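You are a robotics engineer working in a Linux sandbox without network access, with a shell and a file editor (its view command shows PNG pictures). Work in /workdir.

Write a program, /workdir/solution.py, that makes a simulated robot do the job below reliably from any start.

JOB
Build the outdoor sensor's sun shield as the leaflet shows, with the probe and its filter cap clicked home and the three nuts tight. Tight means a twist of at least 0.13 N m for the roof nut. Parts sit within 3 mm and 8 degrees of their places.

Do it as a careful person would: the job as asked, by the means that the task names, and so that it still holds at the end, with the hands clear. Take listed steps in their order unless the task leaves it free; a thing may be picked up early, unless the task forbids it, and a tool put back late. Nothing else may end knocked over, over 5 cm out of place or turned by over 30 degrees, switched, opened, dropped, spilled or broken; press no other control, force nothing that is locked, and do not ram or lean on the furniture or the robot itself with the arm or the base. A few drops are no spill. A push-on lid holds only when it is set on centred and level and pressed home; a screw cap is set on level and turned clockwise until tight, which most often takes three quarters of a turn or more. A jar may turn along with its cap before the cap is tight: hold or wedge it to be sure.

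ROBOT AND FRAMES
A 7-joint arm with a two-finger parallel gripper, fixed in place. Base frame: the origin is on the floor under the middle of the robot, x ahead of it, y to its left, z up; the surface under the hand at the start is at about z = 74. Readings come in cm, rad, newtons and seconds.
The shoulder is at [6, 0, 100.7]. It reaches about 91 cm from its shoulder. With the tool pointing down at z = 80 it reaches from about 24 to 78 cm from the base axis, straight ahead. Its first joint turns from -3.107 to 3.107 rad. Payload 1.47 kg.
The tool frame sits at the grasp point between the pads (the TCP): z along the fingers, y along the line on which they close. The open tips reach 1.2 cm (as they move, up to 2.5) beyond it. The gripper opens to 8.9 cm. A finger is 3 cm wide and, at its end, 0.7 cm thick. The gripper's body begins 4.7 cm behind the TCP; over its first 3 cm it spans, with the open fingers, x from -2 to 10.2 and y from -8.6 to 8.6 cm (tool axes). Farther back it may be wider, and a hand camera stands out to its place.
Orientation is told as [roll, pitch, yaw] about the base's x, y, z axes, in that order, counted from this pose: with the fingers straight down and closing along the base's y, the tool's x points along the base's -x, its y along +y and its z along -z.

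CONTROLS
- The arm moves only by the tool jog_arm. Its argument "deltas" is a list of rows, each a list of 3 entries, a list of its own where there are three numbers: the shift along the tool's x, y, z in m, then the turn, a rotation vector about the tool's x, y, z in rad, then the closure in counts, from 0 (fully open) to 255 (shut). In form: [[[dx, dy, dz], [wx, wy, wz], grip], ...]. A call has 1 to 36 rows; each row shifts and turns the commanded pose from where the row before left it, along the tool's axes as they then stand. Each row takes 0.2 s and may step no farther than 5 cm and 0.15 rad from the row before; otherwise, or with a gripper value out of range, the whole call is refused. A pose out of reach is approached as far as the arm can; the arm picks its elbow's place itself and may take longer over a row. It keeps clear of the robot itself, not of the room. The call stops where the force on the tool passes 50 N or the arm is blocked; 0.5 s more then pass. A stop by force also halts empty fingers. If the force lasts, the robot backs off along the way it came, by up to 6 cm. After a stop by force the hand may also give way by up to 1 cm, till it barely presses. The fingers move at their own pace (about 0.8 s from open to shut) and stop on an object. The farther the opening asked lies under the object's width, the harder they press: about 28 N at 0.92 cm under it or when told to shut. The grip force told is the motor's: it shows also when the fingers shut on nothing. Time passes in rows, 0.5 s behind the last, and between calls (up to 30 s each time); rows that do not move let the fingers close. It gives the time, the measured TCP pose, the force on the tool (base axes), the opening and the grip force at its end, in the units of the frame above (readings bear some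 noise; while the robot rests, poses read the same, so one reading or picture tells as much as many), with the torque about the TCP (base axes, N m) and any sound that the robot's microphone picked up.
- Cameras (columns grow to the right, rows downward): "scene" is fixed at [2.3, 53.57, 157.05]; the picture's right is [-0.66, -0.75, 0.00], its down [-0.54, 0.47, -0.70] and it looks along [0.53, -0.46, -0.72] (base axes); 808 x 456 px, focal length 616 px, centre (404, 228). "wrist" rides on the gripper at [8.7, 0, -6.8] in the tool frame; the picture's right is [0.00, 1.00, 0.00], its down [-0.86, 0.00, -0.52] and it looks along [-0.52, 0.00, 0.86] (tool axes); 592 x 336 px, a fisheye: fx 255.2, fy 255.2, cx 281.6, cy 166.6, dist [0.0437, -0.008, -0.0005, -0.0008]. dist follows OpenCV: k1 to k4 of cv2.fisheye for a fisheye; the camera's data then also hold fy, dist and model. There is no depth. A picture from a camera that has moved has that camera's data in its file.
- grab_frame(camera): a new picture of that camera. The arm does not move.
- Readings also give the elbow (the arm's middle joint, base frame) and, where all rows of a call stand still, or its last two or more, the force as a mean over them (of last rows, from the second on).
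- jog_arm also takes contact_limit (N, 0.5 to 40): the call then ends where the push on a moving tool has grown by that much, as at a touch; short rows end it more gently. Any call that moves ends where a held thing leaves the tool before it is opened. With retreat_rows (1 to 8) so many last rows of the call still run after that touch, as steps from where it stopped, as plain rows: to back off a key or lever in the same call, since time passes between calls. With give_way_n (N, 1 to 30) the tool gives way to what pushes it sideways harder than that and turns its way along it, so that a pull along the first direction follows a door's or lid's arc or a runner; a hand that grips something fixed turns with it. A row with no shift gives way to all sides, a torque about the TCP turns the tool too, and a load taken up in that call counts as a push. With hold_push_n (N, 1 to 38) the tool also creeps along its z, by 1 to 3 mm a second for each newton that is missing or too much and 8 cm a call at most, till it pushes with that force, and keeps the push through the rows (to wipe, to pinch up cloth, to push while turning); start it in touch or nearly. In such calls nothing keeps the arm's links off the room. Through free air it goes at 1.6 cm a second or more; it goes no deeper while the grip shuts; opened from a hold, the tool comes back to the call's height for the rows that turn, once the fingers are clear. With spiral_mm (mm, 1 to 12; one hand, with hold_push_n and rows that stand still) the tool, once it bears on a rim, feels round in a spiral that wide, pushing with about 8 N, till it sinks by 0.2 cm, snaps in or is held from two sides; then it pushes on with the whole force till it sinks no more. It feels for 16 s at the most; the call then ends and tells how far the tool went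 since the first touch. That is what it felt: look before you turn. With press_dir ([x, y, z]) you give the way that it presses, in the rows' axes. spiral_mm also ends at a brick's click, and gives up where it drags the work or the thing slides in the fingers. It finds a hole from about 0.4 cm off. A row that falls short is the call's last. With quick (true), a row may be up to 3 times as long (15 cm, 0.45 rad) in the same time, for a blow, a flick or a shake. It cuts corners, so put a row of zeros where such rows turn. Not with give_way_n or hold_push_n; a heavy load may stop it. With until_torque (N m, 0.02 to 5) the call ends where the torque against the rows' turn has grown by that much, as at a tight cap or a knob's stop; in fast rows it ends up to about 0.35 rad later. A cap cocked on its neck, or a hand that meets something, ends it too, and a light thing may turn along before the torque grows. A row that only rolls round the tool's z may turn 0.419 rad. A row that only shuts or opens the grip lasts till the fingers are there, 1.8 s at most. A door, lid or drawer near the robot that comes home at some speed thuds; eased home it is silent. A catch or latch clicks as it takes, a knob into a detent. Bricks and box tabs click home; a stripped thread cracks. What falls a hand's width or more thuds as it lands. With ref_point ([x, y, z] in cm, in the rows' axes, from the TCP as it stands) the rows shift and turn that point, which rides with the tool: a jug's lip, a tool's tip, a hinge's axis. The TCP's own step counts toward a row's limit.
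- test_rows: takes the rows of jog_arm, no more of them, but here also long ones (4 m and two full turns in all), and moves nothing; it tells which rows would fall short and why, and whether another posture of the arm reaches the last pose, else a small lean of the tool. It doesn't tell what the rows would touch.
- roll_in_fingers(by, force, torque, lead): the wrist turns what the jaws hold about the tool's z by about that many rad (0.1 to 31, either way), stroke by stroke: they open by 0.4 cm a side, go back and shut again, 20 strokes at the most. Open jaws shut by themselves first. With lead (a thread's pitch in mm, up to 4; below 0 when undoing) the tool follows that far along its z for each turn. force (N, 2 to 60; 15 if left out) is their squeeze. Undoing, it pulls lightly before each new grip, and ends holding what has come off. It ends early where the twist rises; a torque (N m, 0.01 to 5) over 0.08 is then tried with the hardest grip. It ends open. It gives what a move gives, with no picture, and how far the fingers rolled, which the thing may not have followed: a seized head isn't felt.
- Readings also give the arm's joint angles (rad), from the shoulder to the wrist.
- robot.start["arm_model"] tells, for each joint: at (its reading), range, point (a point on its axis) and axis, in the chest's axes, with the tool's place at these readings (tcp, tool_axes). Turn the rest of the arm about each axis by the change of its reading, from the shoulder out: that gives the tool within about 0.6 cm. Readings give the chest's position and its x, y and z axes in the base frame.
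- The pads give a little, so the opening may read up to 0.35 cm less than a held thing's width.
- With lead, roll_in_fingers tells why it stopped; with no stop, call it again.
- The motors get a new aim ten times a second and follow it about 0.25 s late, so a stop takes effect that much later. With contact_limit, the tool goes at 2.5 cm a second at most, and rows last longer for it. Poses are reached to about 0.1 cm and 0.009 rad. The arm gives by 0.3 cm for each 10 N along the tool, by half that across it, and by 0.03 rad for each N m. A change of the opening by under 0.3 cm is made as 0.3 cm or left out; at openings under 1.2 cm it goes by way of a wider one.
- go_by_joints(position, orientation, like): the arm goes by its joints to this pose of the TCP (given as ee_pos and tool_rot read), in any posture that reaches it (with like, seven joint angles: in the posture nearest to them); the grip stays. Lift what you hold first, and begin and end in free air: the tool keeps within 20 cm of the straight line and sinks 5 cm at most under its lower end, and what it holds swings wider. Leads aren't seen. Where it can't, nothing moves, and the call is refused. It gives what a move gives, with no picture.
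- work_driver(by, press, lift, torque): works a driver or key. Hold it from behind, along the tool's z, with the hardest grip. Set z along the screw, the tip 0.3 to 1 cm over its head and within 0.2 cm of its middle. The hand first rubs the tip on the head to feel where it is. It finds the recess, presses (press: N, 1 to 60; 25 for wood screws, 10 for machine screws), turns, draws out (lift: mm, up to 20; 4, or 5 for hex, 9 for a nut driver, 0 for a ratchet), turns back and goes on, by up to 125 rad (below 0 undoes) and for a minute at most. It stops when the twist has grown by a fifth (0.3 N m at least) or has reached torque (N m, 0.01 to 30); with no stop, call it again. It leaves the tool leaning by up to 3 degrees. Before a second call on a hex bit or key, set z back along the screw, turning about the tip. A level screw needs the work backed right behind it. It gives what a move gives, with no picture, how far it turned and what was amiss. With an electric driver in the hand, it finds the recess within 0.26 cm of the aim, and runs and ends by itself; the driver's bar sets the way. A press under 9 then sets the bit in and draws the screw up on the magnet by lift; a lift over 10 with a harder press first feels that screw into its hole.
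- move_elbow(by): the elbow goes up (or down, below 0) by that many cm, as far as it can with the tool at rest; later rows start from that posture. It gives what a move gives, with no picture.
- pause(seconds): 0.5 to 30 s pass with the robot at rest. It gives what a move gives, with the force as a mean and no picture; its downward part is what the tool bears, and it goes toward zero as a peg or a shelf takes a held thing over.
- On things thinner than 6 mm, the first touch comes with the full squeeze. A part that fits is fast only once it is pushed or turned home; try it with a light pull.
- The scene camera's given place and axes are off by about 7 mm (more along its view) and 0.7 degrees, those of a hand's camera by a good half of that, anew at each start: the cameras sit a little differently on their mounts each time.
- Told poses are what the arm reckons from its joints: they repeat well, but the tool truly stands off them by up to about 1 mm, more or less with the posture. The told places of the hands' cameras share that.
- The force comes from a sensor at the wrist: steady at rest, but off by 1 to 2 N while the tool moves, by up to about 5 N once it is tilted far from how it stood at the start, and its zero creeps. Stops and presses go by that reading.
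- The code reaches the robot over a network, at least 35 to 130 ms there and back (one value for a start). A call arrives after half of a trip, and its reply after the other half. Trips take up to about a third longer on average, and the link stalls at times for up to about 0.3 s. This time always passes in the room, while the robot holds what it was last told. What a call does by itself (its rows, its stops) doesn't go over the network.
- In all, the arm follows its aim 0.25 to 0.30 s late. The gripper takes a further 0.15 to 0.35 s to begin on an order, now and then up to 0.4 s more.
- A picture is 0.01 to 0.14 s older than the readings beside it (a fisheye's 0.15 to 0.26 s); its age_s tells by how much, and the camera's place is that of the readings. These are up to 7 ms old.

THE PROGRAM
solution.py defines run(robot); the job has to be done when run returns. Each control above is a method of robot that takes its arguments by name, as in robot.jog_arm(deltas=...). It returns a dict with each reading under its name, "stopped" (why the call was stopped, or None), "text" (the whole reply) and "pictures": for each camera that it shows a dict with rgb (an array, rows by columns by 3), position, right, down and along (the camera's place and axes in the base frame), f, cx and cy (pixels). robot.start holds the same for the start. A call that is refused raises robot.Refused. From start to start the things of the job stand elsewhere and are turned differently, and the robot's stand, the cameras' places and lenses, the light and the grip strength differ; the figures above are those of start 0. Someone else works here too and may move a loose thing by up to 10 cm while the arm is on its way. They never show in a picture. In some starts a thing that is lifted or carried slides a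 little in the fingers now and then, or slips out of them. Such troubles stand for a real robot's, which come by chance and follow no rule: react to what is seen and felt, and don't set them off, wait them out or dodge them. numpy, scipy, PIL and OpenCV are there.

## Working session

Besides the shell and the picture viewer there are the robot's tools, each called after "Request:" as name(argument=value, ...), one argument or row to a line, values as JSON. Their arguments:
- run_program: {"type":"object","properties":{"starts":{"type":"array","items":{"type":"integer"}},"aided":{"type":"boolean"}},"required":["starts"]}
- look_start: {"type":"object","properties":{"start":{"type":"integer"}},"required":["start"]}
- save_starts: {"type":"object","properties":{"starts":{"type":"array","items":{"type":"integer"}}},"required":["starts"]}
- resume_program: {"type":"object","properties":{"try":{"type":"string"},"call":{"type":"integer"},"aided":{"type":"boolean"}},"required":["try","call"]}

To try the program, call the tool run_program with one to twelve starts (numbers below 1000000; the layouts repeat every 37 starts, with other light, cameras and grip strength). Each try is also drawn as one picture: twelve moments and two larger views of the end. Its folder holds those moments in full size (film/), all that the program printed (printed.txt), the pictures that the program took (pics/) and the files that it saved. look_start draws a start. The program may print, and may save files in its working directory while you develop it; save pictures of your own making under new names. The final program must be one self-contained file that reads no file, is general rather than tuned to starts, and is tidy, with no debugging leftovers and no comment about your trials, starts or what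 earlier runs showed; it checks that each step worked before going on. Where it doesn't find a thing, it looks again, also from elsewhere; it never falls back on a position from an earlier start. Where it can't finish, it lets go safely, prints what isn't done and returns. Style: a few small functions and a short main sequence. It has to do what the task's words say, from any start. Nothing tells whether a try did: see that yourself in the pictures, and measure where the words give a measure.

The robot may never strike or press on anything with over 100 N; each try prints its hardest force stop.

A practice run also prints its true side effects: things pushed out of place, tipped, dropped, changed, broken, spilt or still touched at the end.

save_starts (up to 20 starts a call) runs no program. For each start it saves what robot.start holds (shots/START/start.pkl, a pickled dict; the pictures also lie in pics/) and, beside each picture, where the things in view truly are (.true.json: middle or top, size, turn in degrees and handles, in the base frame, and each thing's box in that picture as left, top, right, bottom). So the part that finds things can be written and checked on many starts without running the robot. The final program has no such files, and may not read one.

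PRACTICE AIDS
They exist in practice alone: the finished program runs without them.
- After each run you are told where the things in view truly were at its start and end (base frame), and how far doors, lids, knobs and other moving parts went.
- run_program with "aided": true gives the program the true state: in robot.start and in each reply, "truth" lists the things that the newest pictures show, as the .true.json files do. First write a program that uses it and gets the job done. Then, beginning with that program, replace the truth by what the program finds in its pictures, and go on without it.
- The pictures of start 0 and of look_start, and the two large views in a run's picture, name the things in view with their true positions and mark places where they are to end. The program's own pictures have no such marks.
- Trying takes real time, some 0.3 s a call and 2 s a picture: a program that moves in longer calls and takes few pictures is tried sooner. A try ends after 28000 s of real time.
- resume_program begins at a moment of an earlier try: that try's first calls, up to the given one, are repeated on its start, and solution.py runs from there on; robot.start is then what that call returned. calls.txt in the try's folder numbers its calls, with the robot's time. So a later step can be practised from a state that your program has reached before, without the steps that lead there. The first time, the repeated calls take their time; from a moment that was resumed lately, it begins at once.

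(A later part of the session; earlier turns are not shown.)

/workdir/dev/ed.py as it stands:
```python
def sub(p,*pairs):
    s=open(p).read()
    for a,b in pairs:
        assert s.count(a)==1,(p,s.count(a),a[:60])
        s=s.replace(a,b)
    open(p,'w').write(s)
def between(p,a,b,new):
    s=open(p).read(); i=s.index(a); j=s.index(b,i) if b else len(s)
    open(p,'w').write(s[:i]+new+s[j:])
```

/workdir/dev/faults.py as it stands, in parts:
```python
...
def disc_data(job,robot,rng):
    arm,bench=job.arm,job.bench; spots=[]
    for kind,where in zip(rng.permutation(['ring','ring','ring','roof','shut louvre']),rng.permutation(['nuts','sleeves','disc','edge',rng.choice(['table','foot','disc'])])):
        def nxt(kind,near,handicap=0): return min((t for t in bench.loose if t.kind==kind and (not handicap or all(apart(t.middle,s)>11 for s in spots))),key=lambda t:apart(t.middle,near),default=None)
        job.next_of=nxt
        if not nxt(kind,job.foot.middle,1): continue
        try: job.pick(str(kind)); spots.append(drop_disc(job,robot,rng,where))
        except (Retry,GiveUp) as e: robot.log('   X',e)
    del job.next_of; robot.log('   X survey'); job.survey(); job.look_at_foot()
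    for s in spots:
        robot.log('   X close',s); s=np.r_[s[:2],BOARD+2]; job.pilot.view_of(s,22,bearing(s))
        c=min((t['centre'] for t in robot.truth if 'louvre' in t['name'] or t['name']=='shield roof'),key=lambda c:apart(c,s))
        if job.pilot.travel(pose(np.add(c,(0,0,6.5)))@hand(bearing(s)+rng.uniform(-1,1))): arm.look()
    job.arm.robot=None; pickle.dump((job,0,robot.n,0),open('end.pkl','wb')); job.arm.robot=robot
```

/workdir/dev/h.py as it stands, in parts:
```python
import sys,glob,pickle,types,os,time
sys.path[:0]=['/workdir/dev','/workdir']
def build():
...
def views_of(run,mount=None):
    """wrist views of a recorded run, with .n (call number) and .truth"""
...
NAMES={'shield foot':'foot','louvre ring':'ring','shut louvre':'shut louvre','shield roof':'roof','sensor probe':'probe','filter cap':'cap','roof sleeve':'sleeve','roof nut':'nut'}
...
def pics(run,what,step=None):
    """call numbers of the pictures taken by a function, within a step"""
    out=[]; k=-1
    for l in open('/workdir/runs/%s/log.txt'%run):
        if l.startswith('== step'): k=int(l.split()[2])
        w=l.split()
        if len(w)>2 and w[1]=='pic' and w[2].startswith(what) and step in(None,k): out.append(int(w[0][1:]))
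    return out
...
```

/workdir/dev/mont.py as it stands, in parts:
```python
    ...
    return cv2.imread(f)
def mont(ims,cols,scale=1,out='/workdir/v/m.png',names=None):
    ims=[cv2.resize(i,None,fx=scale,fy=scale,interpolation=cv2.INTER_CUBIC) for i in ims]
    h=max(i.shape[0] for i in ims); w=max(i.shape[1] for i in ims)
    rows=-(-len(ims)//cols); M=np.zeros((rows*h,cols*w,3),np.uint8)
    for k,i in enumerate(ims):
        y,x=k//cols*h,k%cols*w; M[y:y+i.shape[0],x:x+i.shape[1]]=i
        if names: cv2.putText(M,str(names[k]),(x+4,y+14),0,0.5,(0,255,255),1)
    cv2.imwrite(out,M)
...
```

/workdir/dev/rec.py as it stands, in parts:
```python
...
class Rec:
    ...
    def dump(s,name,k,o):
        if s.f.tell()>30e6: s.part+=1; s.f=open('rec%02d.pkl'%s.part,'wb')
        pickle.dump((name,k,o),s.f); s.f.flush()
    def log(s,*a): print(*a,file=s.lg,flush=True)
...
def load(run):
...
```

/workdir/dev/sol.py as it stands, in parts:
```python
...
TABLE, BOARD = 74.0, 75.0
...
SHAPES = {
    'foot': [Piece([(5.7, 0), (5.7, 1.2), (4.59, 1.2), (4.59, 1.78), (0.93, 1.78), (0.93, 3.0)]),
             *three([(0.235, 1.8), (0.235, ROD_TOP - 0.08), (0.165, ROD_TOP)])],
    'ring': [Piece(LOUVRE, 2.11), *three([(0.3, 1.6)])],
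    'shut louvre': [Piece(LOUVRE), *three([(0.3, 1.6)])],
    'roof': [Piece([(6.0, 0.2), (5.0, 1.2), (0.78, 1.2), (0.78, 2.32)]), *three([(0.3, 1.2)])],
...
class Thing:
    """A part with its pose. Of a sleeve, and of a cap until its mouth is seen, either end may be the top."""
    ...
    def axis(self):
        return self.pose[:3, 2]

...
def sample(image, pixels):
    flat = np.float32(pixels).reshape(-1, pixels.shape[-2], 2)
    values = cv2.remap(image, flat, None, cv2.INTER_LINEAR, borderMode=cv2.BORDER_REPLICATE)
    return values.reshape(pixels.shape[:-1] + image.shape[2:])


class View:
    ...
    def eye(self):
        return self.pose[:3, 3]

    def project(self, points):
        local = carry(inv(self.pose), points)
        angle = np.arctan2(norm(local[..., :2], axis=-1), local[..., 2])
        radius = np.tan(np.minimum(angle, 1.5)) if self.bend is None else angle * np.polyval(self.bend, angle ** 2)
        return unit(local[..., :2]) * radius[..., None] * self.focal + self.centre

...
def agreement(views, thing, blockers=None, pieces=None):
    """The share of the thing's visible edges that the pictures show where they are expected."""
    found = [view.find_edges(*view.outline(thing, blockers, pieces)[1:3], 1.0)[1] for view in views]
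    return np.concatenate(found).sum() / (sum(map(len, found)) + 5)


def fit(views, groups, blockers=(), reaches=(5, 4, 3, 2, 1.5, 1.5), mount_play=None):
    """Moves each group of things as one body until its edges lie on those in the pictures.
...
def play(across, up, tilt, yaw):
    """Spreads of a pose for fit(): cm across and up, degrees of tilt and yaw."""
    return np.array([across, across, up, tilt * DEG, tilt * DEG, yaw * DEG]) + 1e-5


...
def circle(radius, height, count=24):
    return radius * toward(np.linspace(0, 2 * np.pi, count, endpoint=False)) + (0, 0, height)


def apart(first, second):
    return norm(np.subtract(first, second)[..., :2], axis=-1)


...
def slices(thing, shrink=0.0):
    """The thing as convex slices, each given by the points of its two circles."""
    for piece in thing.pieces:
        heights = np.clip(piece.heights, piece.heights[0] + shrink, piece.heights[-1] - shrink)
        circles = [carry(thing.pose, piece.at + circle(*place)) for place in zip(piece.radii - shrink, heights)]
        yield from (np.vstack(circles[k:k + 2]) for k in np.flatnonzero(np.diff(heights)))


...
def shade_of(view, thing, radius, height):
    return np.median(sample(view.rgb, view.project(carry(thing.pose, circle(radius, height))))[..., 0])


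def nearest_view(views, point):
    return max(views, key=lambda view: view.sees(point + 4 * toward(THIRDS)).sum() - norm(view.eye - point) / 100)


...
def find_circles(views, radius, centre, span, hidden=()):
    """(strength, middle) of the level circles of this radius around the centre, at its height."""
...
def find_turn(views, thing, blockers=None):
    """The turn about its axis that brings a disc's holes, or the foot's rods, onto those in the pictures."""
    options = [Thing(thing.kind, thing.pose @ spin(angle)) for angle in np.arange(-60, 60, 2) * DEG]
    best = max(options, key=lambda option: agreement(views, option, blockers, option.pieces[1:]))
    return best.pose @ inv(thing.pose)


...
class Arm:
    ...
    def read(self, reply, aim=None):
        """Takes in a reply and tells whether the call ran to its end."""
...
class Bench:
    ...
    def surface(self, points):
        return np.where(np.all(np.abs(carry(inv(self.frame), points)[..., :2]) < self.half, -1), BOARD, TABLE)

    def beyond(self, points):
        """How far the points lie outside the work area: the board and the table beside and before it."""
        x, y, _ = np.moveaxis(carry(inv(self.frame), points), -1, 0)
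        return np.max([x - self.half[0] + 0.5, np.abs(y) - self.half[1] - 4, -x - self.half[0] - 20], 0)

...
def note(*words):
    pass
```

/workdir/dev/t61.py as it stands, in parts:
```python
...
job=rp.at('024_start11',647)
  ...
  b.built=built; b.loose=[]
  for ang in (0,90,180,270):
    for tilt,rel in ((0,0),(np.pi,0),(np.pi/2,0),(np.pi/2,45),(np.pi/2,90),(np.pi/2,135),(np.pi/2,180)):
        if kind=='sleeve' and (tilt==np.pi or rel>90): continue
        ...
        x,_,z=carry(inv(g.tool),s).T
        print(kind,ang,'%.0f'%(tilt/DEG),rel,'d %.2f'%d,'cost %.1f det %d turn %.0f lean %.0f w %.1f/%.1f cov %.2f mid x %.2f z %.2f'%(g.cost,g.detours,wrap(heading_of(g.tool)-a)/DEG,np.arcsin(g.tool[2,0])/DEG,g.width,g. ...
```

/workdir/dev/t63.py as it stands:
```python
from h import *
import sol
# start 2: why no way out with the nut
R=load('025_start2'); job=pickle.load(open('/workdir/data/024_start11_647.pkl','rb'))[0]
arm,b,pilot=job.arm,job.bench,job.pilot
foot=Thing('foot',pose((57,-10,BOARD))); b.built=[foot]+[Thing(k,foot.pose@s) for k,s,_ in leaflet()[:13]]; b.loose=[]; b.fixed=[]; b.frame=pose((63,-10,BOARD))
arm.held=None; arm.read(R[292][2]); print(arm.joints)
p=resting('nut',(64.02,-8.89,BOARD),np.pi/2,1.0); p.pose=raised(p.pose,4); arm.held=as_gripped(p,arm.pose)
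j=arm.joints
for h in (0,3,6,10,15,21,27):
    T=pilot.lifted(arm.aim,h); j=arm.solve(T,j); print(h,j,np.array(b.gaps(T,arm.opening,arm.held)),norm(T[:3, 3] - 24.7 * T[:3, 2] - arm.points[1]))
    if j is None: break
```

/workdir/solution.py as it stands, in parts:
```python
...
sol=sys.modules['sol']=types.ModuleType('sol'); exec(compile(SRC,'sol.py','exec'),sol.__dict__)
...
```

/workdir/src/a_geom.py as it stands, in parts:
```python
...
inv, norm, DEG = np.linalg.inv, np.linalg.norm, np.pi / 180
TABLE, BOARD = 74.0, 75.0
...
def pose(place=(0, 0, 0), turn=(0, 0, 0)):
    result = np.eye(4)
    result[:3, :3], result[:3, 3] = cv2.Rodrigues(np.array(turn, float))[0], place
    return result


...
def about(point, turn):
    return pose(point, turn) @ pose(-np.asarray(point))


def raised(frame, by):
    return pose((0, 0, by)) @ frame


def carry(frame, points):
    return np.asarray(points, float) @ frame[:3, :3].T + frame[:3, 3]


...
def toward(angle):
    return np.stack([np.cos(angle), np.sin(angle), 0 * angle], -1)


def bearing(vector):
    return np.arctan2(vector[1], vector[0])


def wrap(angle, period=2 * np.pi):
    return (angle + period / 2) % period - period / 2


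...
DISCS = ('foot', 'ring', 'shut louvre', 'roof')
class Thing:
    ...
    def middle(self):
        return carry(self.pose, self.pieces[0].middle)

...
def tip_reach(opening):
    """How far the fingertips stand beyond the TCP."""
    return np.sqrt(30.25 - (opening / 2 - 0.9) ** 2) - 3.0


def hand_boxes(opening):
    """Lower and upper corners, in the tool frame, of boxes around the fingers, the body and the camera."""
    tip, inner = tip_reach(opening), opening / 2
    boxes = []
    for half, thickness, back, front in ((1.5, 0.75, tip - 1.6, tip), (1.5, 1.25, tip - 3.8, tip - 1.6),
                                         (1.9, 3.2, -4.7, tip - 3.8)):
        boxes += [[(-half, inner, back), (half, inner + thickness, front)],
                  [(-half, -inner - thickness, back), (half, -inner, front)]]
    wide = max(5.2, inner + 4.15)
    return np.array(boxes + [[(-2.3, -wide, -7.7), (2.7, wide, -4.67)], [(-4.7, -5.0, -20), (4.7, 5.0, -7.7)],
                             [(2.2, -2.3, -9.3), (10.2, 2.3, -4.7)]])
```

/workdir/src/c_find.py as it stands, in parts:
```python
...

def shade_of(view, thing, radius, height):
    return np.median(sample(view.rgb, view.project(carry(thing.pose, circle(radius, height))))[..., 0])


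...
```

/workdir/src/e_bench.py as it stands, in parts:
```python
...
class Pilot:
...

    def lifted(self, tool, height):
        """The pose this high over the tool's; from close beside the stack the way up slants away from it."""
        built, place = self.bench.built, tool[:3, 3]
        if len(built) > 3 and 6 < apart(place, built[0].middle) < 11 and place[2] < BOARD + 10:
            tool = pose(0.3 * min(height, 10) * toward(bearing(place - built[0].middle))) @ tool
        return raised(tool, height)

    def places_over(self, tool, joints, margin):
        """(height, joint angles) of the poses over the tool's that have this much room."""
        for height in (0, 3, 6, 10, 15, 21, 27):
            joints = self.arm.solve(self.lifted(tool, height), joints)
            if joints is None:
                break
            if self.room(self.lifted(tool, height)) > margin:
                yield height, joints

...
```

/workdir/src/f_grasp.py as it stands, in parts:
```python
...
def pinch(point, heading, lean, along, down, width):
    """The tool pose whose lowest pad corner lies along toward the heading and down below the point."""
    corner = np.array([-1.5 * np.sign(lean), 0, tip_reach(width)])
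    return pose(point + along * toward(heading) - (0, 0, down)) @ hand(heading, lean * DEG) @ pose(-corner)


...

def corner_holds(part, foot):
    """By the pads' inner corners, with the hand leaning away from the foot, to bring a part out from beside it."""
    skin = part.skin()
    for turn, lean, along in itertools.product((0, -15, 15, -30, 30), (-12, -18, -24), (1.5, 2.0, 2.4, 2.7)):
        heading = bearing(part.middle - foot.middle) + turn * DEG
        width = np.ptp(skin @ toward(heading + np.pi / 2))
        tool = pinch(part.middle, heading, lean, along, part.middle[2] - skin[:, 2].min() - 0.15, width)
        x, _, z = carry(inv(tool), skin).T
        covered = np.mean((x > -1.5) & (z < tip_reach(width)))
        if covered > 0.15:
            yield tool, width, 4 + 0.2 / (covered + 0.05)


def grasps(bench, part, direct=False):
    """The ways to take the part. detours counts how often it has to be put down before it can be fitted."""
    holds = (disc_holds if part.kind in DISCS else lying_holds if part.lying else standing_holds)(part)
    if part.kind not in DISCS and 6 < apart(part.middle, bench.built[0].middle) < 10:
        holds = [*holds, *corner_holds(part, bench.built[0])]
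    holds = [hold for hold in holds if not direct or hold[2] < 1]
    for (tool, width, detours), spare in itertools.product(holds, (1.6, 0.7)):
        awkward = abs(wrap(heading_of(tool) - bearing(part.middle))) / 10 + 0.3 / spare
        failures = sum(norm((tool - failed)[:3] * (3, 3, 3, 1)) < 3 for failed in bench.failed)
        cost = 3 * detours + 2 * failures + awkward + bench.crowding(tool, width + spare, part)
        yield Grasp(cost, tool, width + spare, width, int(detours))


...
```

```bash
cd /workdir; cat > /tmp/e1.py <<'E'
import sys; sys.path.insert(0,'/workdir/dev')
from ed import *
between('src/f_grasp.py','def corner_holds','def grasps(','''def corner_holds(part, foot):
    """By the pads' inner corners, with the hand leaning away from the foot, to bring a part out from beside it."""
    rims = np.vstack(list(slices(part)))
    for turn, lean, along in itertools.product(range(-45, 46, 15), (-9, -13, -18, -24), (1.5, 1.9, 2.2, 2.5, 2.8)):
        heading = bearing(part.middle - foot.middle) + turn * DEG
        width = np.ptp(rims @ toward(heading + np.pi / 2))
        tool = pinch(part.middle, heading, lean, along, part.middle[2] - rims[:, 2].min() - 0.12, width)
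        x, y, z = carry(inv(tool), rims).T
        depths = np.minimum(x + 1.5, tip_reach(width) - z)
        bite = min(depths[side * y > np.max(side * y) - 0.04].max() for side in (-1, 1))
        if bite > -0.15:
            yield tool, width, 4 + 0.5 * np.exp(-bite / 0.25)


''')
sub('src/a_geom.py',('''[(-4.7, -5.0, -20), (4.7, 5.0, -7.7)],''','''[(-4.0, -5.0, -20), (4.7, 5.0, -7.7)],'''))
between('src/e_bench.py','    def lifted','    def places_over','''    def lifted(self, tool, height):
        """The pose this high over the tool's. From close beside the stack the way slants out, from behind it round."""
        built, place, share = self.bench.built, tool[:3, 3], min(height / 10, 1)
        if len(built) > 3 and 6 < apart(place, built[0].middle) < 11 and place[2] < BOARD + 10:
            outward = bearing(place - built[0].middle)
            side = wrap(outward - bearing(built[0].middle))
            turn = about(built[0].middle, (0, 0, 0.85 * share * np.sign(side) * (abs(side) < 1)))
            tool = turn @ pose(3 * share * toward(outward)) @ tool
        return raised(tool, height)

''')
E
python3 /tmp/e1.py; cd dev; python3 t63.py; sed -i "s/'cost %.1f det/'way',pilot.way_to(g.tool,3.5) is not None,len(list(pilot.places_over(raised(g.tool,4),job.arm.solve(g.tool),2.5))),'cost %.1f det/; s/for ang in (0,90,180,270)/for ang in (-20,90)/; s/(np.pi\/2,45),/(np.pi\/2,25),(np.pi\/2,45),(np.pi\/2,65),/" t61.py; python3 t61.py
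cat > t64.py <<'E'
from h import *
V=[]
for s in (5,11,12,19,23,36):
    run='025_start%d'%s; job=pickle.load(open('/workdir/runs/%s/end.pkl'%run,'rb'))[0]
    L=open('/workdir/runs/%s/log.txt'%run).read(); n0=int(L[:L.index('X survey')].split('\n#')[-1].split()[0])
    vs,_,_=views_of(run,job.arm.mount); R=load(run); vs=[v for v in vs if v.n>n0]; T=[]
    for v in vs:
        for t in R[v.n][2]['truth']:
            if t['name'] in NAMES and not any(u['name']==t['name'] and norm(np.subtract(u['centre'],t['centre']))<.3 for u in T): T.append(t)
    pickle.dump((job,vs,T),open('/workdir/data/discs%d.pkl'%s,'wb')); V.append(np.uint8(vs[0].rgb[:,:,::-1])); print(s,len(vs),[(t['name'][-4:],t['centre'][2],t['tilt']) for t in T if NAMES[t['name']] in DISCS[1:] and (t['centre'][2]!=76.2 or t['tilt'])])
cv2.imwrite('/workdir/v/m.png',np.vstack([np.hstack(V[k:k+2]) for k in (0,2,4)]))
E
python3 t64.py
```

```text
[-0.077  1.035 -0.047  0.864 -0.073  1.646 -0.279]
0 [-0.076  1.036 -0.047  0.862 -0.073  1.648 -0.28 ] [ 4.     7.386 -0.215] 69.89863844466143
3 [-0.013  0.95  -0.029  0.935 -0.16   1.635 -0.449] [ 7.    10.351  0.72 ] 69.24907219993275
6 [ 0.045  0.818 -0.003  1.085 -0.243  1.581 -0.609] [10.    13.621  1.098] 67.7496752941134
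10 [ 0.101  0.604  0.043  1.338 -0.346  1.482 -0.811] [14.    18.605  2.102] 64.46686333335717
15 [ 0.108  0.585  0.042  1.228 -0.342  1.605 -0.849] [19.    22.671  4.55 ] 65.72068947445105
21 [ 0.122  0.605  0.036  1.028 -0.344  1.777 -0.902] [25.    27.681 10.06 ] 67.68373581107788
27 [ 0.147  0.739  0.016  0.631 -0.364  2.026 -0.989] [31.    31.293 15.754] 70.10682678377586
['foot', 'probe', 'cap', 'ring', 'ring', 'ring', 'ring', 'ring', 'ring', 'shut louvre', 'sleeve', 'sleeve', 'sleeve', 'roof', 'nut', 'nut'] ['nut']
nut -20 0 0 d 6.80 way False 0 cost 13.2 det 4 turn 0 lean -18 w 2.0/3.6 cov 0.48 mid x -0.89 z 0.25 gap 0.78 2.5s
nut -20 180 0 d 6.80 way False 0 cost 13.4 det 4 turn 0 lean -18 w 2.0/3.6 cov 0.53 mid x -0.89 z 0.25 gap 0.78 1.4s
nut -20 90 0 d 6.90 way False 0 cost 13.0 det 4 turn 0 lean -18 w 2.0/3.6 cov 0.44 mid x -0.86 z 0.15 gap 0.88 1.2s
nut -20 90 25 d 7.05 way True 2 cost 13.4 det 4 turn 15 lean -18 w 2.1/3.7 cov 0.38 mid x -1.15 z 0.05 gap 0.80 2.0s
nut -20 90 45 d 7.00 way False 0 cost 13.5 det 4 turn 0 lean -18 w 2.7/4.3 cov 0.42 mid x -0.86 z 0.15 gap 1.04 1.2s
nut -20 90 65 d 6.75 way False 0 cost 13.7 det 4 turn 0 lean -18 w 2.7/4.3 cov 0.44 mid x -0.86 z 0.15 gap 0.80 1.1s
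nut -20 90 90 d 6.80 way False 0 cost 13.1 det 4 turn 0 lean -18 w 2.2/3.8 cov 0.45 mid x -0.86 z 0.15 gap 0.78 1.3s
nut -20 90 135 d 7.30 way False 0 cost 13.1 det 4 turn 0 lean -18 w 2.7/4.3 cov 0.57 mid x -0.58 z 0.24 gap 1.04 1.2s
nut -20 90 180 d 6.90 way False 0 cost 13.2 det 4 turn 0 lean -18 w 2.0/3.6 cov 0.50 mid x -0.86 z 0.15 gap 0.88 1.1s
nut 90 0 0 d 6.80 way True 4 cost 1.7 det 0 turn -2 lean -24 w 2.0/3.6 cov 0.25 mid x -0.66 z -0.32 gap 0.74 3.5s
nut 90 180 0 d 6.80 way True 4 cost 13.9 det 4 turn 0 lean -18 w 2.0/3.6 cov 0.66 mid x -0.61 z 0.34 gap 0.48 2.3s
nut 90 90 0 d 6.90 way True 4 cost 4.3 det 1 turn 0 lean -30 w 2.0/3.6 cov 0.39 mid x -0.37 z -0.11 gap 0.71 2.0s
nut 90 90 25 d 7.05 way True 4 cost 5.7 det 1 turn 25 lean -30 w 2.0/2.7 cov 0.39 mid x -0.37 z -0.11 gap 0.30 2.0s
nut 90 90 45 d 7.00 way True 4 cost 13.7 det 4 turn 0 lean -18 w 2.7/4.3 cov 0.52 mid x -0.58 z 0.24 gap 0.73 2.2s
nut 90 90 65 d 6.75 way True 4 cost 13.9 det 4 turn 0 lean -18 w 2.7/4.3 cov 0.59 mid x -0.58 z 0.24 gap 0.52 2.1s
nut 90 90 90 d 6.80 way True 4 cost 13.4 det 4 turn 0 lean -24 w 2.2/3.8 cov 0.45 mid x -0.59 z 0.02 gap 0.66 2.1s
nut 90 90 135 d 7.30 way True 4 cost 13.5 det 4 turn 0 lean -18 w 2.7/4.3 cov 0.69 mid x -0.20 z 0.36 gap 0.66 2.3s
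nut 90 90 180 d 6.90 way True 4 cost 13.7 det 4 turn 0 lean -18 w 2.0/3.6 cov 0.57 mid x -0.58 z 0.24 gap 0.58 2.1s
sleeve -20 0 0 d 6.45 way True 3 cost 3.3 det 0 turn 3 lean -12 w 1.2/2.8 cov 0.28 mid x -0.74 z -0.29 gap 0.24 3.6s
sleeve -20 90 0 d 6.75 way True 3 cost 13.5 det 4 turn 0 lean -13 w 1.2/2.8 cov 0.20 mid x -1.34 z -0.16 gap 1.11 3.1s
sleeve -20 90 25 d 6.90 way True 3 cost 14.6 det 4 turn 0 lean -13 w 1.8/3.4 cov 0.36 mid x -0.75 z -0.03 gap 0.69 1.2s
sleeve -20 90 45 d 6.85 way True 3 cost 14.3 det 4 turn -0 lean -13 w 2.1/3.7 cov 0.40 mid x -0.75 z -0.03 gap 0.64 1.4s
sleeve -20 90 65 d 6.70 way True 3 cost 13.7 det 4 turn 0 lean -13 w 2.1/3.7 cov 0.32 mid x -1.04 z -0.09 gap 0.79 2.9s
sleeve -20 90 90 d 6.40 way True 3 cost 13.4 det 4 turn 0 lean -13 w 1.8/3.4 cov 0.30 mid x -1.34 z -0.16 gap 0.79 3.0s
sleeve 90 0 0 d 6.45 way True 4 cost 2.5 det 0 turn -2 lean -24 w 1.2/2.8 cov 0.28 mid x -0.68 z -0.27 gap 0.48 3.3s
sleeve 90 90 0 d 6.75 way True 5 cost 13.9 det 4 turn 0 lean -13 w 1.2/2.8 cov 0.30 mid x -0.75 z -0.03 gap 0.54 1.6s
sleeve 90 90 25 d 6.90 way True 5 cost 14.9 det 4 turn -15 lean -13 w 2.1/3.7 cov 0.30 mid x -1.04 z -0.09 gap 0.62 1.4s
sleeve 90 90 45 d 6.85 way True 5 cost 14.6 det 4 turn 0 lean -13 w 2.1/3.7 cov 0.40 mid x -0.75 z -0.03 gap 0.56 1.5s
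sleeve 90 90 65 d 6.70 way True 5 cost 14.2 det 4 turn 0 lean -13 w 2.1/3.7 cov 0.42 mid x -0.75 z -0.03 gap 0.49 1.5s
sleeve 90 90 90 d 6.40 way True 5 cost 13.9 det 4 turn 0 lean -13 w 1.8/3.4 cov 0.40 mid x -1.04 z -0.09 gap 0.49 1.5s
5 16 [('ring', 76.5, 4), ('ring', 76.8, 21), ('ring', 76.9, 9), ('uvre', 76.8, 12), ('roof', 77.4, 23)]
11 14 [('ring', 75.8, 8), ('ring', 76.7, 1), ('roof', 77.8, 9)]
12 16 [('ring', 77.7, 19), ('ring', 78.2, 5), ('ring', 75.2, 0), ('uvre', 75.6, 6), ('roof', 76.7, 17)]
19 16 [('ring', 75.2, 0), ('ring', 77.7, 19), ('ring', 77.0, 10), ('uvre', 78.3, 27), ('roof', 76.5, 14)]
23 16 [('ring', 75.9, 9), ('ring', 76.7, 20), ('ring', 75.2, 0), ('uvre', 77.2, 13), ('roof', 77.2, 2)]
36 16 [('ring', 75.8, 8), ('ring', 77.3, 16), ('ring', 78.1, 24), ('uvre', 76.9, 6), ('roof', 77.4, 12)]
```

View /workdir/v/m.png

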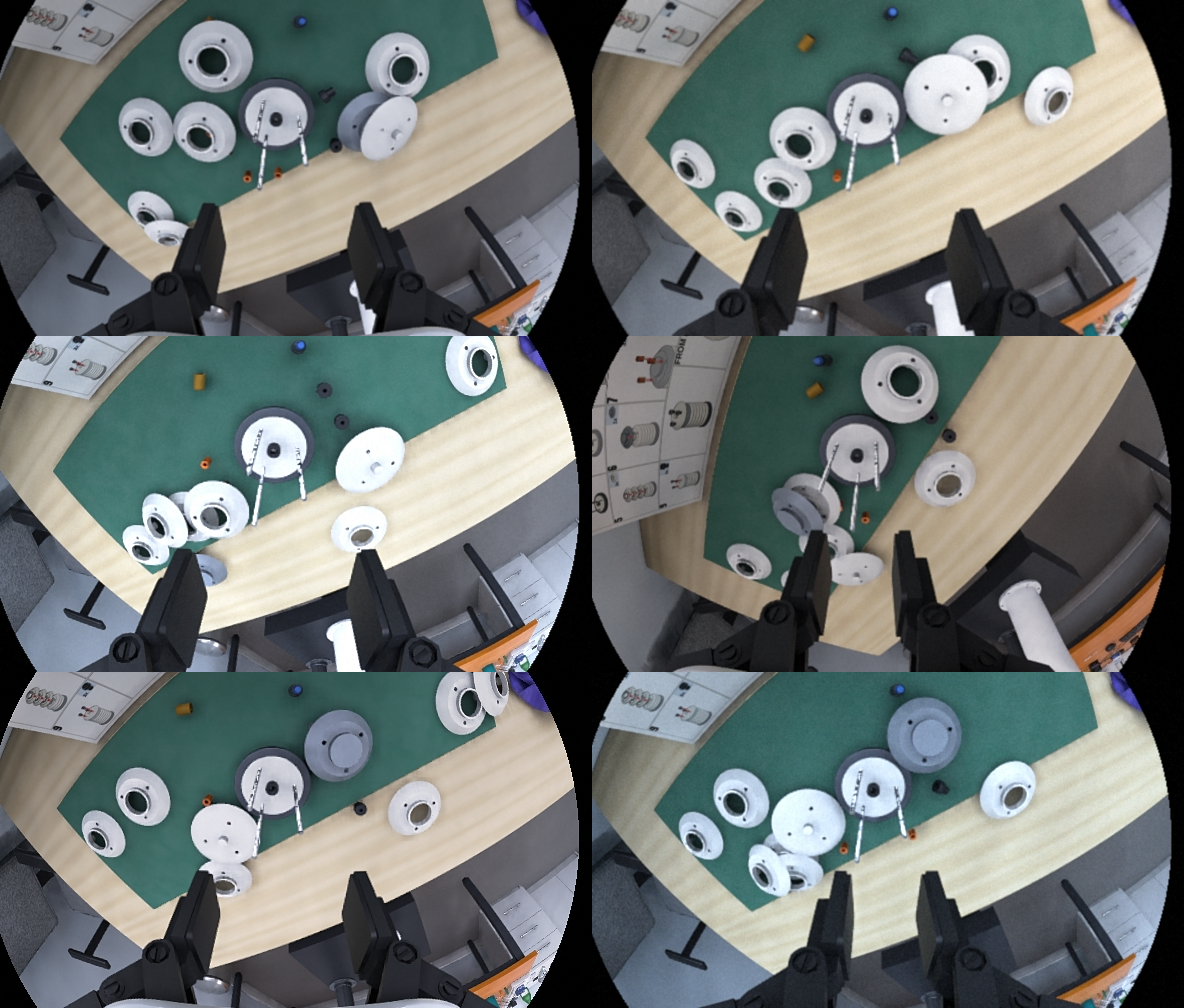

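```bash
cd /workdir; sed -n '/^def agreement/,/^def fit(/p' src/b_vision.py | head -20; cat > /tmp/e1.py <<'E'
import sys; sys.path.insert(0,'/workdir/dev')
from ed import *
between('src/c_find.py','def find_discs','def rim_of','''def fit_disc(view, disc, up, tilt, blockers):
    """Fits a disc, given how far its height and tilt may be off; gives how well the picture shows it."""
    fit([view], [([disc], play(0.5, up, tilt, 0))], blockers, (7, 5, 4, 3, 2)[2 * (up < 0.1):])
    disc.pose = find_turn([view], disc) @ disc.pose
    fit([view], [([disc], play(0.2, up / 2, 3, 5))], blockers, (2, 1.5))
    return agreement([view], disc, blockers)


def disc_at(view, kind, middle, bench):
    """The disc whose rim shows as a circle around the middle: lying flat, or else propped up on something."""
    def start(height, slant):
        on_sight = view.eye + (middle - view.eye) * (height + 0.2 - view.eye[2]) / (middle[2] - view.eye[2])
        return Thing(kind, pose(on_sight - (0, 0, 0.2), slant))

    floor = bench.surface(middle)
    disc = start(floor, np.zeros(3))
    if kind == 'ring' and shade_of(view, disc, 1.2, 2.4) > 0.75 * shade_of(view, disc, 4.6, 1.0):
        disc = Thing(kind := 'shut louvre', disc.pose)
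    fits = [(fit_disc(view, disc, 0.02, 3, bench.built), disc)]
    if fits[0][0] < 0.5:
        options = [start(BOARD + 1.0, slant) for slant in (np.zeros(3), *circle(0.25, 0, 6))]
        for disc in options:
            fit([view], [([disc], play(0.5, 0.8, 8, 0))], bench.built, (9, 7, 5, 3, 2))
        disc = max(options, key=lambda option: agreement([view], option, bench.built))
        fits.append((fit_disc(view, disc, 0.5, 5, bench.built) - 0.05, disc))
    return max(fits, key=lambda found: found[0])


def find_discs(views, centre, span, bench):
    """The loose rings, the shut louvre and the roof around the centre."""
    circles, discs = [], []
    for kind, level in itertools.product(('ring', 'roof'), (BOARD, TABLE, BOARD + 1.3)):
        found = find_circles(views, SHAPES[kind][0].radii[0], (*centre[:2], level + 0.2), span, bench.built)
        circles += [(strength + 0.1 * (level == BOARD), middle, kind) for strength, middle in found]
    for _, middle, kind in sorted(circles, key=lambda option: -option[0]):
        if bench.beyond(middle) < 1 and all(apart(other.middle, middle) > 4 for other in discs + bench.built):
            share, disc = disc_at(nearest_view(views, middle), kind, middle, bench)
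            note('disc', _, middle, kind, share, disc.middle)
            if share > 0.3:
                discs.append(disc)
    return discs


''')
E
python3 /tmp/e1.py; cat > dev/t65.py <<'E'
from h import *
import sol
if os.environ.get('V'): sol.note=lambda *w: print('      ',*[np.round(x,2) if not isinstance(x,str) else x for x in w])
def cmp(discs,T,views,only=None):
    out=[]; used=set()
    for u in T:
        k=NAMES[u['name']]
        if k not in DISCS[1:] or only is not None and apart(u['centre'],only)>7: continue
        odd=u['centre'][2]!=76.2 or u['tilt']
        d=min(discs,key=lambda d:norm(d.middle-u['centre']),default=None)
        if d is None or norm(d.middle-u['centre'])>2: out.append('MISS(%s t%d %s)'%(k[:2],u['tilt'],u['centre'])); continue
        used.add(id(d)); m=carry(d.pose,(0,0,1.2)); e=norm(m-u['centre']); t=np.arccos(min(1,d.axis[2]))/DEG; y=wrap(bearing(d.pose[:3,0])-(u['yaw']+90)*DEG,120*DEG)/DEG
        if odd or e>.4 or d.kind!=k or abs(y)>8 or t>4: out.append('%s%s e%.1f t%.0f/%d y%.0f a%.2f'%(k[:2],'' if d.kind==k else '=>'+d.kind[:2].upper(),e,t,u['tilt'],y,agreement([nearest_view(views,d.middle)],d,[])))
    out+=['GHOST(%s %s)'%(d.kind,d.middle.round(1)) for d in discs if id(d) not in used and min(norm(d.middle-u['centre']) for u in T if NAMES[u['name']] in DISCS[1:])>2]
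    return ' | '.join(out)
for s in map(int,sys.argv[1:]):
    job,vs,T=pickle.load(open('/workdir/data/discs%d.pkl'%s,'rb')); b=job.bench; t0=time.process_time()
    D=find_discs(vs[:5],b.frame[:3,3],55,b); print(s,'survey %.0fs'%(time.process_time()-t0),cmp(D,T,vs[:5]),flush=True)
    for v in vs[6:]:
        if v.tool[2,3]<BOARD+11.5 and 0: continue
        aim=v.eye+carry(v.tool,(-0.36,0,0.933))*22-v.tool[:3,3]*22
        if abs(aim[2]-BOARD-2)>.6: continue
        t0=time.process_time(); D=find_discs([v],aim,11,b); print('   close',v.n,'%.0fs'%(time.process_time()-t0),cmp(D,T,[v],aim),flush=True)
E
cd dev; python3 t65.py 5 11 12 > /tmp/o1 & python3 t65.py 19 23 36 > /tmp/o2; wait; cat /tmp/o1 /tmp/o2
```

```text
def agreement(views, thing, blockers=None, pieces=None):
    """The share of the thing's visible edges that the pictures show where they are expected."""
    found = [view.find_edges(*view.outline(thing, blockers, pieces)[1:3], 1.0)[1] for view in views]
    return np.concatenate(found).sum() / (sum(map(len, found)) + 5)


def fit(views, groups, blockers=(), reaches=(5, 4, 3, 2, 1.5, 1.5), mount_play=None):
5 survey 5s ri e0.3 t5/4 y1 a0.83 | MISS(ri t21 [51.0, 30.6, 76.8]) | ri e0.8 t10/9 y-0 a0.81 | MISS(sh t12 [52.0, -15.2, 76.8]) | MISS(ro t23 [49.3, -18.1, 77.4]) | GHOST(roof [ 52.1 -18.8  80.3]) | GHOST(roof [49.5 32.5 75.3])
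   close 125 1s MISS(sh t12 [52.0, -15.2, 76.8]) | GHOST(shut louvre [ 50.6 -18.2  79. ])
   close 129 1s MISS(sh t12 [52.0, -15.2, 76.8]) | ro e0.2 t23/23 y1 a0.60
   close 135 0s ri e0.2 t21/21 y-2 a0.73
   close 139 0s ri e0.3 t5/4 y1 a0.80
   close 143 0s ri e0.2 t9/9 y-0 a0.78
11 survey 4s ri e0.6 t6/8 y0 a0.66 | ri e0.5 t3/1 y-0 a0.69 | ro e0.2 t10/9 y-1 a0.58
12 survey 5s ri=>SH e1.5 t28/0 y-53 a0.41 | ri e0.3 t19/19 y1 a0.77 | MISS(ri t5 [57.4, 3.2, 78.2]) | ri e0.3 t1/0 y0 a0.68 | sh e0.6 t6/6 y0 a0.73 | ro e0.2 t16/17 y-1 a0.66 | GHOST(roof [56.9  2.8 76.3])
19 survey 5s ri e0.1 t0/0 y-0 a0.70 | ri e0.1 t19/19 y-3 a0.77 | MISS(ri t10 [65.3, -3.1, 77.0]) | sh=>RO e1.4 t16/27 y-28 a0.37 | ro e0.4 t17/14 y1 a0.62
   close 128 0s ri e0.0 t19/19 y-3 a0.78
   close 134 0s ri=>RO e1.7 t13/10 y35 a0.36 | MISS(sh t27 [66.8, -0.7, 78.3])
   close 140 0s ri e0.1 t1/0 y-0 a0.73
   close 146 2s MISS(ri t10 [65.3, -3.1, 77.0]) | MISS(sh t27 [66.8, -0.7, 78.3])
   close 150 1s ro e0.2 t14/14 y1 a0.52
23 survey 4s ri e0.7 t7/9 y-1 a0.74 | MISS(ri t20 [55.0, -40.7, 76.7]) | ri e0.1 t0/0 y0 a0.69 | sh e1.0 t8/13 y-0 a0.52 | ro e0.2 t2/2 y-1 a0.63 | GHOST(ring [ 54.1 -42.   75.3])
   close 125 0s ri e0.7 t6/9 y-1 a0.55
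   close 131 0s ri e1.2 t30/20 y-2 a0.53
   close 137 0s ri e0.1 t0/0 y0 a0.73
   close 143 0s ro e0.1 t2/2 y-1 a0.60
   close 150 0s sh e0.1 t13/13 y0 a0.79
36 survey 4s MISS(ri t0 [59.0, 15.0, 76.2]) | ri e0.6 t7/8 y0 a0.73 | MISS(ri t16 [55.8, 16.1, 77.3]) | ri=>RO e1.2 t22/24 y55 a0.50 | sh e0.8 t7/6 y-1 a0.76 | ro e0.2 t13/12 y1 a0.64 | GHOST(roof [58.3 22.6 77. ])
   close 120 1s MISS(ri t0 [59.0, 15.0, 76.2]) | ri=>SH e0.1 t16/16 y-0 a0.47 | ri e0.7 t27/24 y2 a0.51 | GHOST(roof [62.5  8.9 79.9])
   close 126 0s ri e0.1 t9/8 y1 a0.73
   close 130 0s sh e0.1 t7/6 y-1 a0.77
   close 135 0s MISS(ri t0 [59.0, 15.0, 76.2]) | MISS(ri t16 [55.8, 16.1, 77.3]) | MISS(ri t24 [59.7, 19.8, 78.1]) | GHOST(roof [58.1 19.1 76.3])
   close 139 0s ro e0.1 t12/12 y1 a0.63
```

```bash
cd /workdir; cat > /tmp/e1.py <<'E'
import sys; sys.path.insert(0,'/workdir/dev')
from ed import *
between('src/c_find.py','def fit_disc','def rim_of','''def fit_disc(view, disc, up, blockers):
    """Fits a disc whose height may be off by so much; gives how well the picture shows it, and the disc."""
    fit([view], [([disc], play(0.5, up, 3, 0))], blockers, (4, 3, 2))
    disc.pose = find_turn([view], disc) @ disc.pose
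    fit([view], [([disc], play(0.2, up, 3, 5))], blockers, (2, 1.5))
    is_open = shade_of(view, disc, 1.4, 2.4, 25) < 0.75 * shade_of(view, disc, 4.6, 1.0, 50)
    return agreement([view], disc, blockers) * (disc.kind == 'roof' or is_open == (disc.kind == 'ring')), disc


def discs_at(view, kinds, middle, bench):
    """(share, disc) for what may show as a circle around the middle: a disc that lies flat, or one propped up."""
    def start(kind, height, slant):
        on_sight = view.eye + (middle - view.eye) * (height + 0.2 - view.eye[2]) / (middle[2] - view.eye[2])
        return Thing(kind, pose(on_sight - (0, 0, 0.2), slant))

    fits = [fit_disc(view, start(kind, bench.surface(middle), np.zeros(3)), 0.02, bench.built) for kind in kinds]
    for kind in kinds if max(share for share, _ in fits) < 0.6 else ():
        options = [start(kind, BOARD + 1.0, slant) for slant in (np.zeros(3), *circle(0.3, 0, 6))]
        for disc in options:
            fit([view], [([disc], play(0.5, 0.8, 8, 0))], bench.built, (12, 9, 7, 5, 3, 2))
        disc = max(options, key=lambda option: agreement([view], option, bench.built))
        share, disc = fit_disc(view, disc, 0.4, bench.built)
        fits.append((share - 0.1, disc))
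    return fits


def find_discs(views, centre, span, bench):
    """The loose rings, the shut louvre and the roof around the centre."""
    circles, fits, discs = [], [], []
    for kinds, level in itertools.product((('ring', 'shut louvre'), ('roof',)), (BOARD, TABLE, BOARD + 1.3)):
        found = find_circles(views, SHAPES[kinds[0]][0].radii[0], (*centre[:2], level + 0.2), span, bench.built)
        circles += [(strength + 0.1 * (level == BOARD), middle, kinds) for strength, middle in found]
    for _, middle, kinds in sorted(circles, key=lambda option: -option[0]):
        settled = bench.built + [disc for share, disc in fits if share > 0.55]
        if bench.beyond(middle) < 1 and all(apart(other.middle, middle) > 4 for other in settled):
            fits += discs_at(nearest_view(views, middle), kinds, middle, bench)
    for share, disc in sorted(fits, key=lambda found: -found[0]):
        if share > 0.3 and all(apart(other.middle, disc.middle) > 4 for other in discs + bench.built):
            discs.append(disc); note('disc', disc.kind, share, disc.middle)
    return discs


''')
sub('src/c_find.py',('''def shade_of(view, thing, radius, height):
    return np.median(sample(view.rgb, view.project(carry(thing.pose, circle(radius, height))))[..., 0])''','''def shade_of(view, thing, radius, height, rank):
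    return np.percentile(sample(view.rgb, view.project(carry(thing.pose, circle(radius, height))))[..., 0], rank)'''))
E
python3 /tmp/e1.py; grep -n shade_of src/*; cd dev; sed -i 's/abs(aim\[2\]-BOARD-2)>.6/abs(aim[2]-BOARD-2)>1.3/' t65.py; python3 t65.py 5 11 12 > /tmp/o1 & python3 t65.py 19 23 36 > /tmp/o2; wait; cat /tmp/o1 /tmp/o2
```

```text
src/c_find.py:76:def shade_of(view, thing, radius, height, rank):
src/c_find.py:129:    is_open = shade_of(view, disc, 1.4, 2.4, 25) < 0.75 * shade_of(view, disc, 4.6, 1.0, 50)
5 survey 9s ri e0.3 t5/4 y1 a0.83 | MISS(ri t21 [51.0, 30.6, 76.8]) | ri e0.8 t10/9 y-1 a0.81 | MISS(sh t12 [52.0, -15.2, 76.8]) | ro e0.2 t23/23 y1 a0.63 | GHOST(roof [49.5 32.5 75.3])
   close 125 3s MISS(sh t12 [52.0, -15.2, 76.8])
   close 129 4s MISS(sh t12 [52.0, -15.2, 76.8]) | ro e0.2 t23/23 y1 a0.60
   close 135 2s ri e0.2 t21/21 y-2 a0.73
   close 139 1s ri e0.3 t5/4 y1 a0.80
   close 143 1s ri e0.2 t9/9 y-0 a0.78
11 survey 11s ri e0.6 t6/8 y0 a0.66 | ri e0.5 t3/1 y0 a0.70 | ro e0.2 t10/9 y-1 a0.58
   close 109 0s 
   close 113 0s ri e0.5 t3/1 y-0 a0.61
   close 119 6s ro e0.2 t9/9 y-1 a0.63
   close 125 1s ri e0.1 t8/8 y0 a0.69
12 survey 7s MISS(ri t0 [58.0, 9.7, 76.2]) | ri e0.3 t19/19 y1 a0.77 | ri e0.2 t5/5 y-1 a0.77 | ri e0.3 t1/0 y0 a0.68 | sh e0.6 t6/6 y0 a0.73 | ro e0.2 t16/17 y-1 a0.66
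19 survey 10s ri e0.1 t0/0 y-0 a0.70 | ri e0.1 t19/19 y-3 a0.77 | MISS(ri t10 [65.3, -3.1, 77.0]) | sh e0.2 t26/27 y-2 a0.66 | ro e0.4 t17/14 y1 a0.62
   close 128 1s ri e0.0 t19/19 y-3 a0.78
   close 134 4s MISS(ri t10 [65.3, -3.1, 77.0]) | sh e0.1 t26/27 y-2 a0.61
   close 140 0s ri e0.1 t1/0 y-0 a0.73
   close 146 3s MISS(ri t10 [65.3, -3.1, 77.0]) | MISS(sh t27 [66.8, -0.7, 78.3])
   close 150 3s ro e0.2 t14/14 y1 a0.52
23 survey 9s ri e0.7 t7/9 y-1 a0.74 | ri e0.2 t19/20 y-2 a0.80 | ri e0.1 t0/0 y0 a0.69 | sh e0.1 t13/13 y0 a0.84 | ro e0.2 t2/2 y-1 a0.63
   close 125 4s ri e0.1 t9/9 y-1 a0.72
   close 131 3s ri e0.1 t20/20 y-1 a0.75
   close 137 0s ri e0.1 t0/0 y0 a0.73
   close 143 3s ro e0.1 t2/2 y-1 a0.60
   close 150 1s sh e0.1 t13/13 y0 a0.79
36 survey 11s MISS(ri t0 [59.0, 15.0, 76.2]) | ri e0.6 t7/8 y0 a0.73 | MISS(ri t16 [55.8, 16.1, 77.3]) | ri e0.1 t24/24 y3 a0.75 | sh e0.8 t7/6 y-1 a0.76 | ro e0.2 t13/12 y1 a0.64 | GHOST(ring [58.  15.4 81.1])
   close 120 4s MISS(ri t0 [59.0, 15.0, 76.2]) | ri e0.1 t16/16 y-1 a0.47 | ri e0.1 t24/24 y3 a0.79 | GHOST(roof [62.5  8.9 79.9])
   close 126 1s ri e0.1 t9/8 y1 a0.73
   close 130 1s sh e0.1 t7/6 y-1 a0.77
   close 135 2s MISS(ri t0 [59.0, 15.0, 76.2]) | MISS(ri t16 [55.8, 16.1, 77.3]) | ri e0.1 t24/24 y3 a0.78
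   close 139 3s ro e0.1 t12/12 y1 a0.63
```

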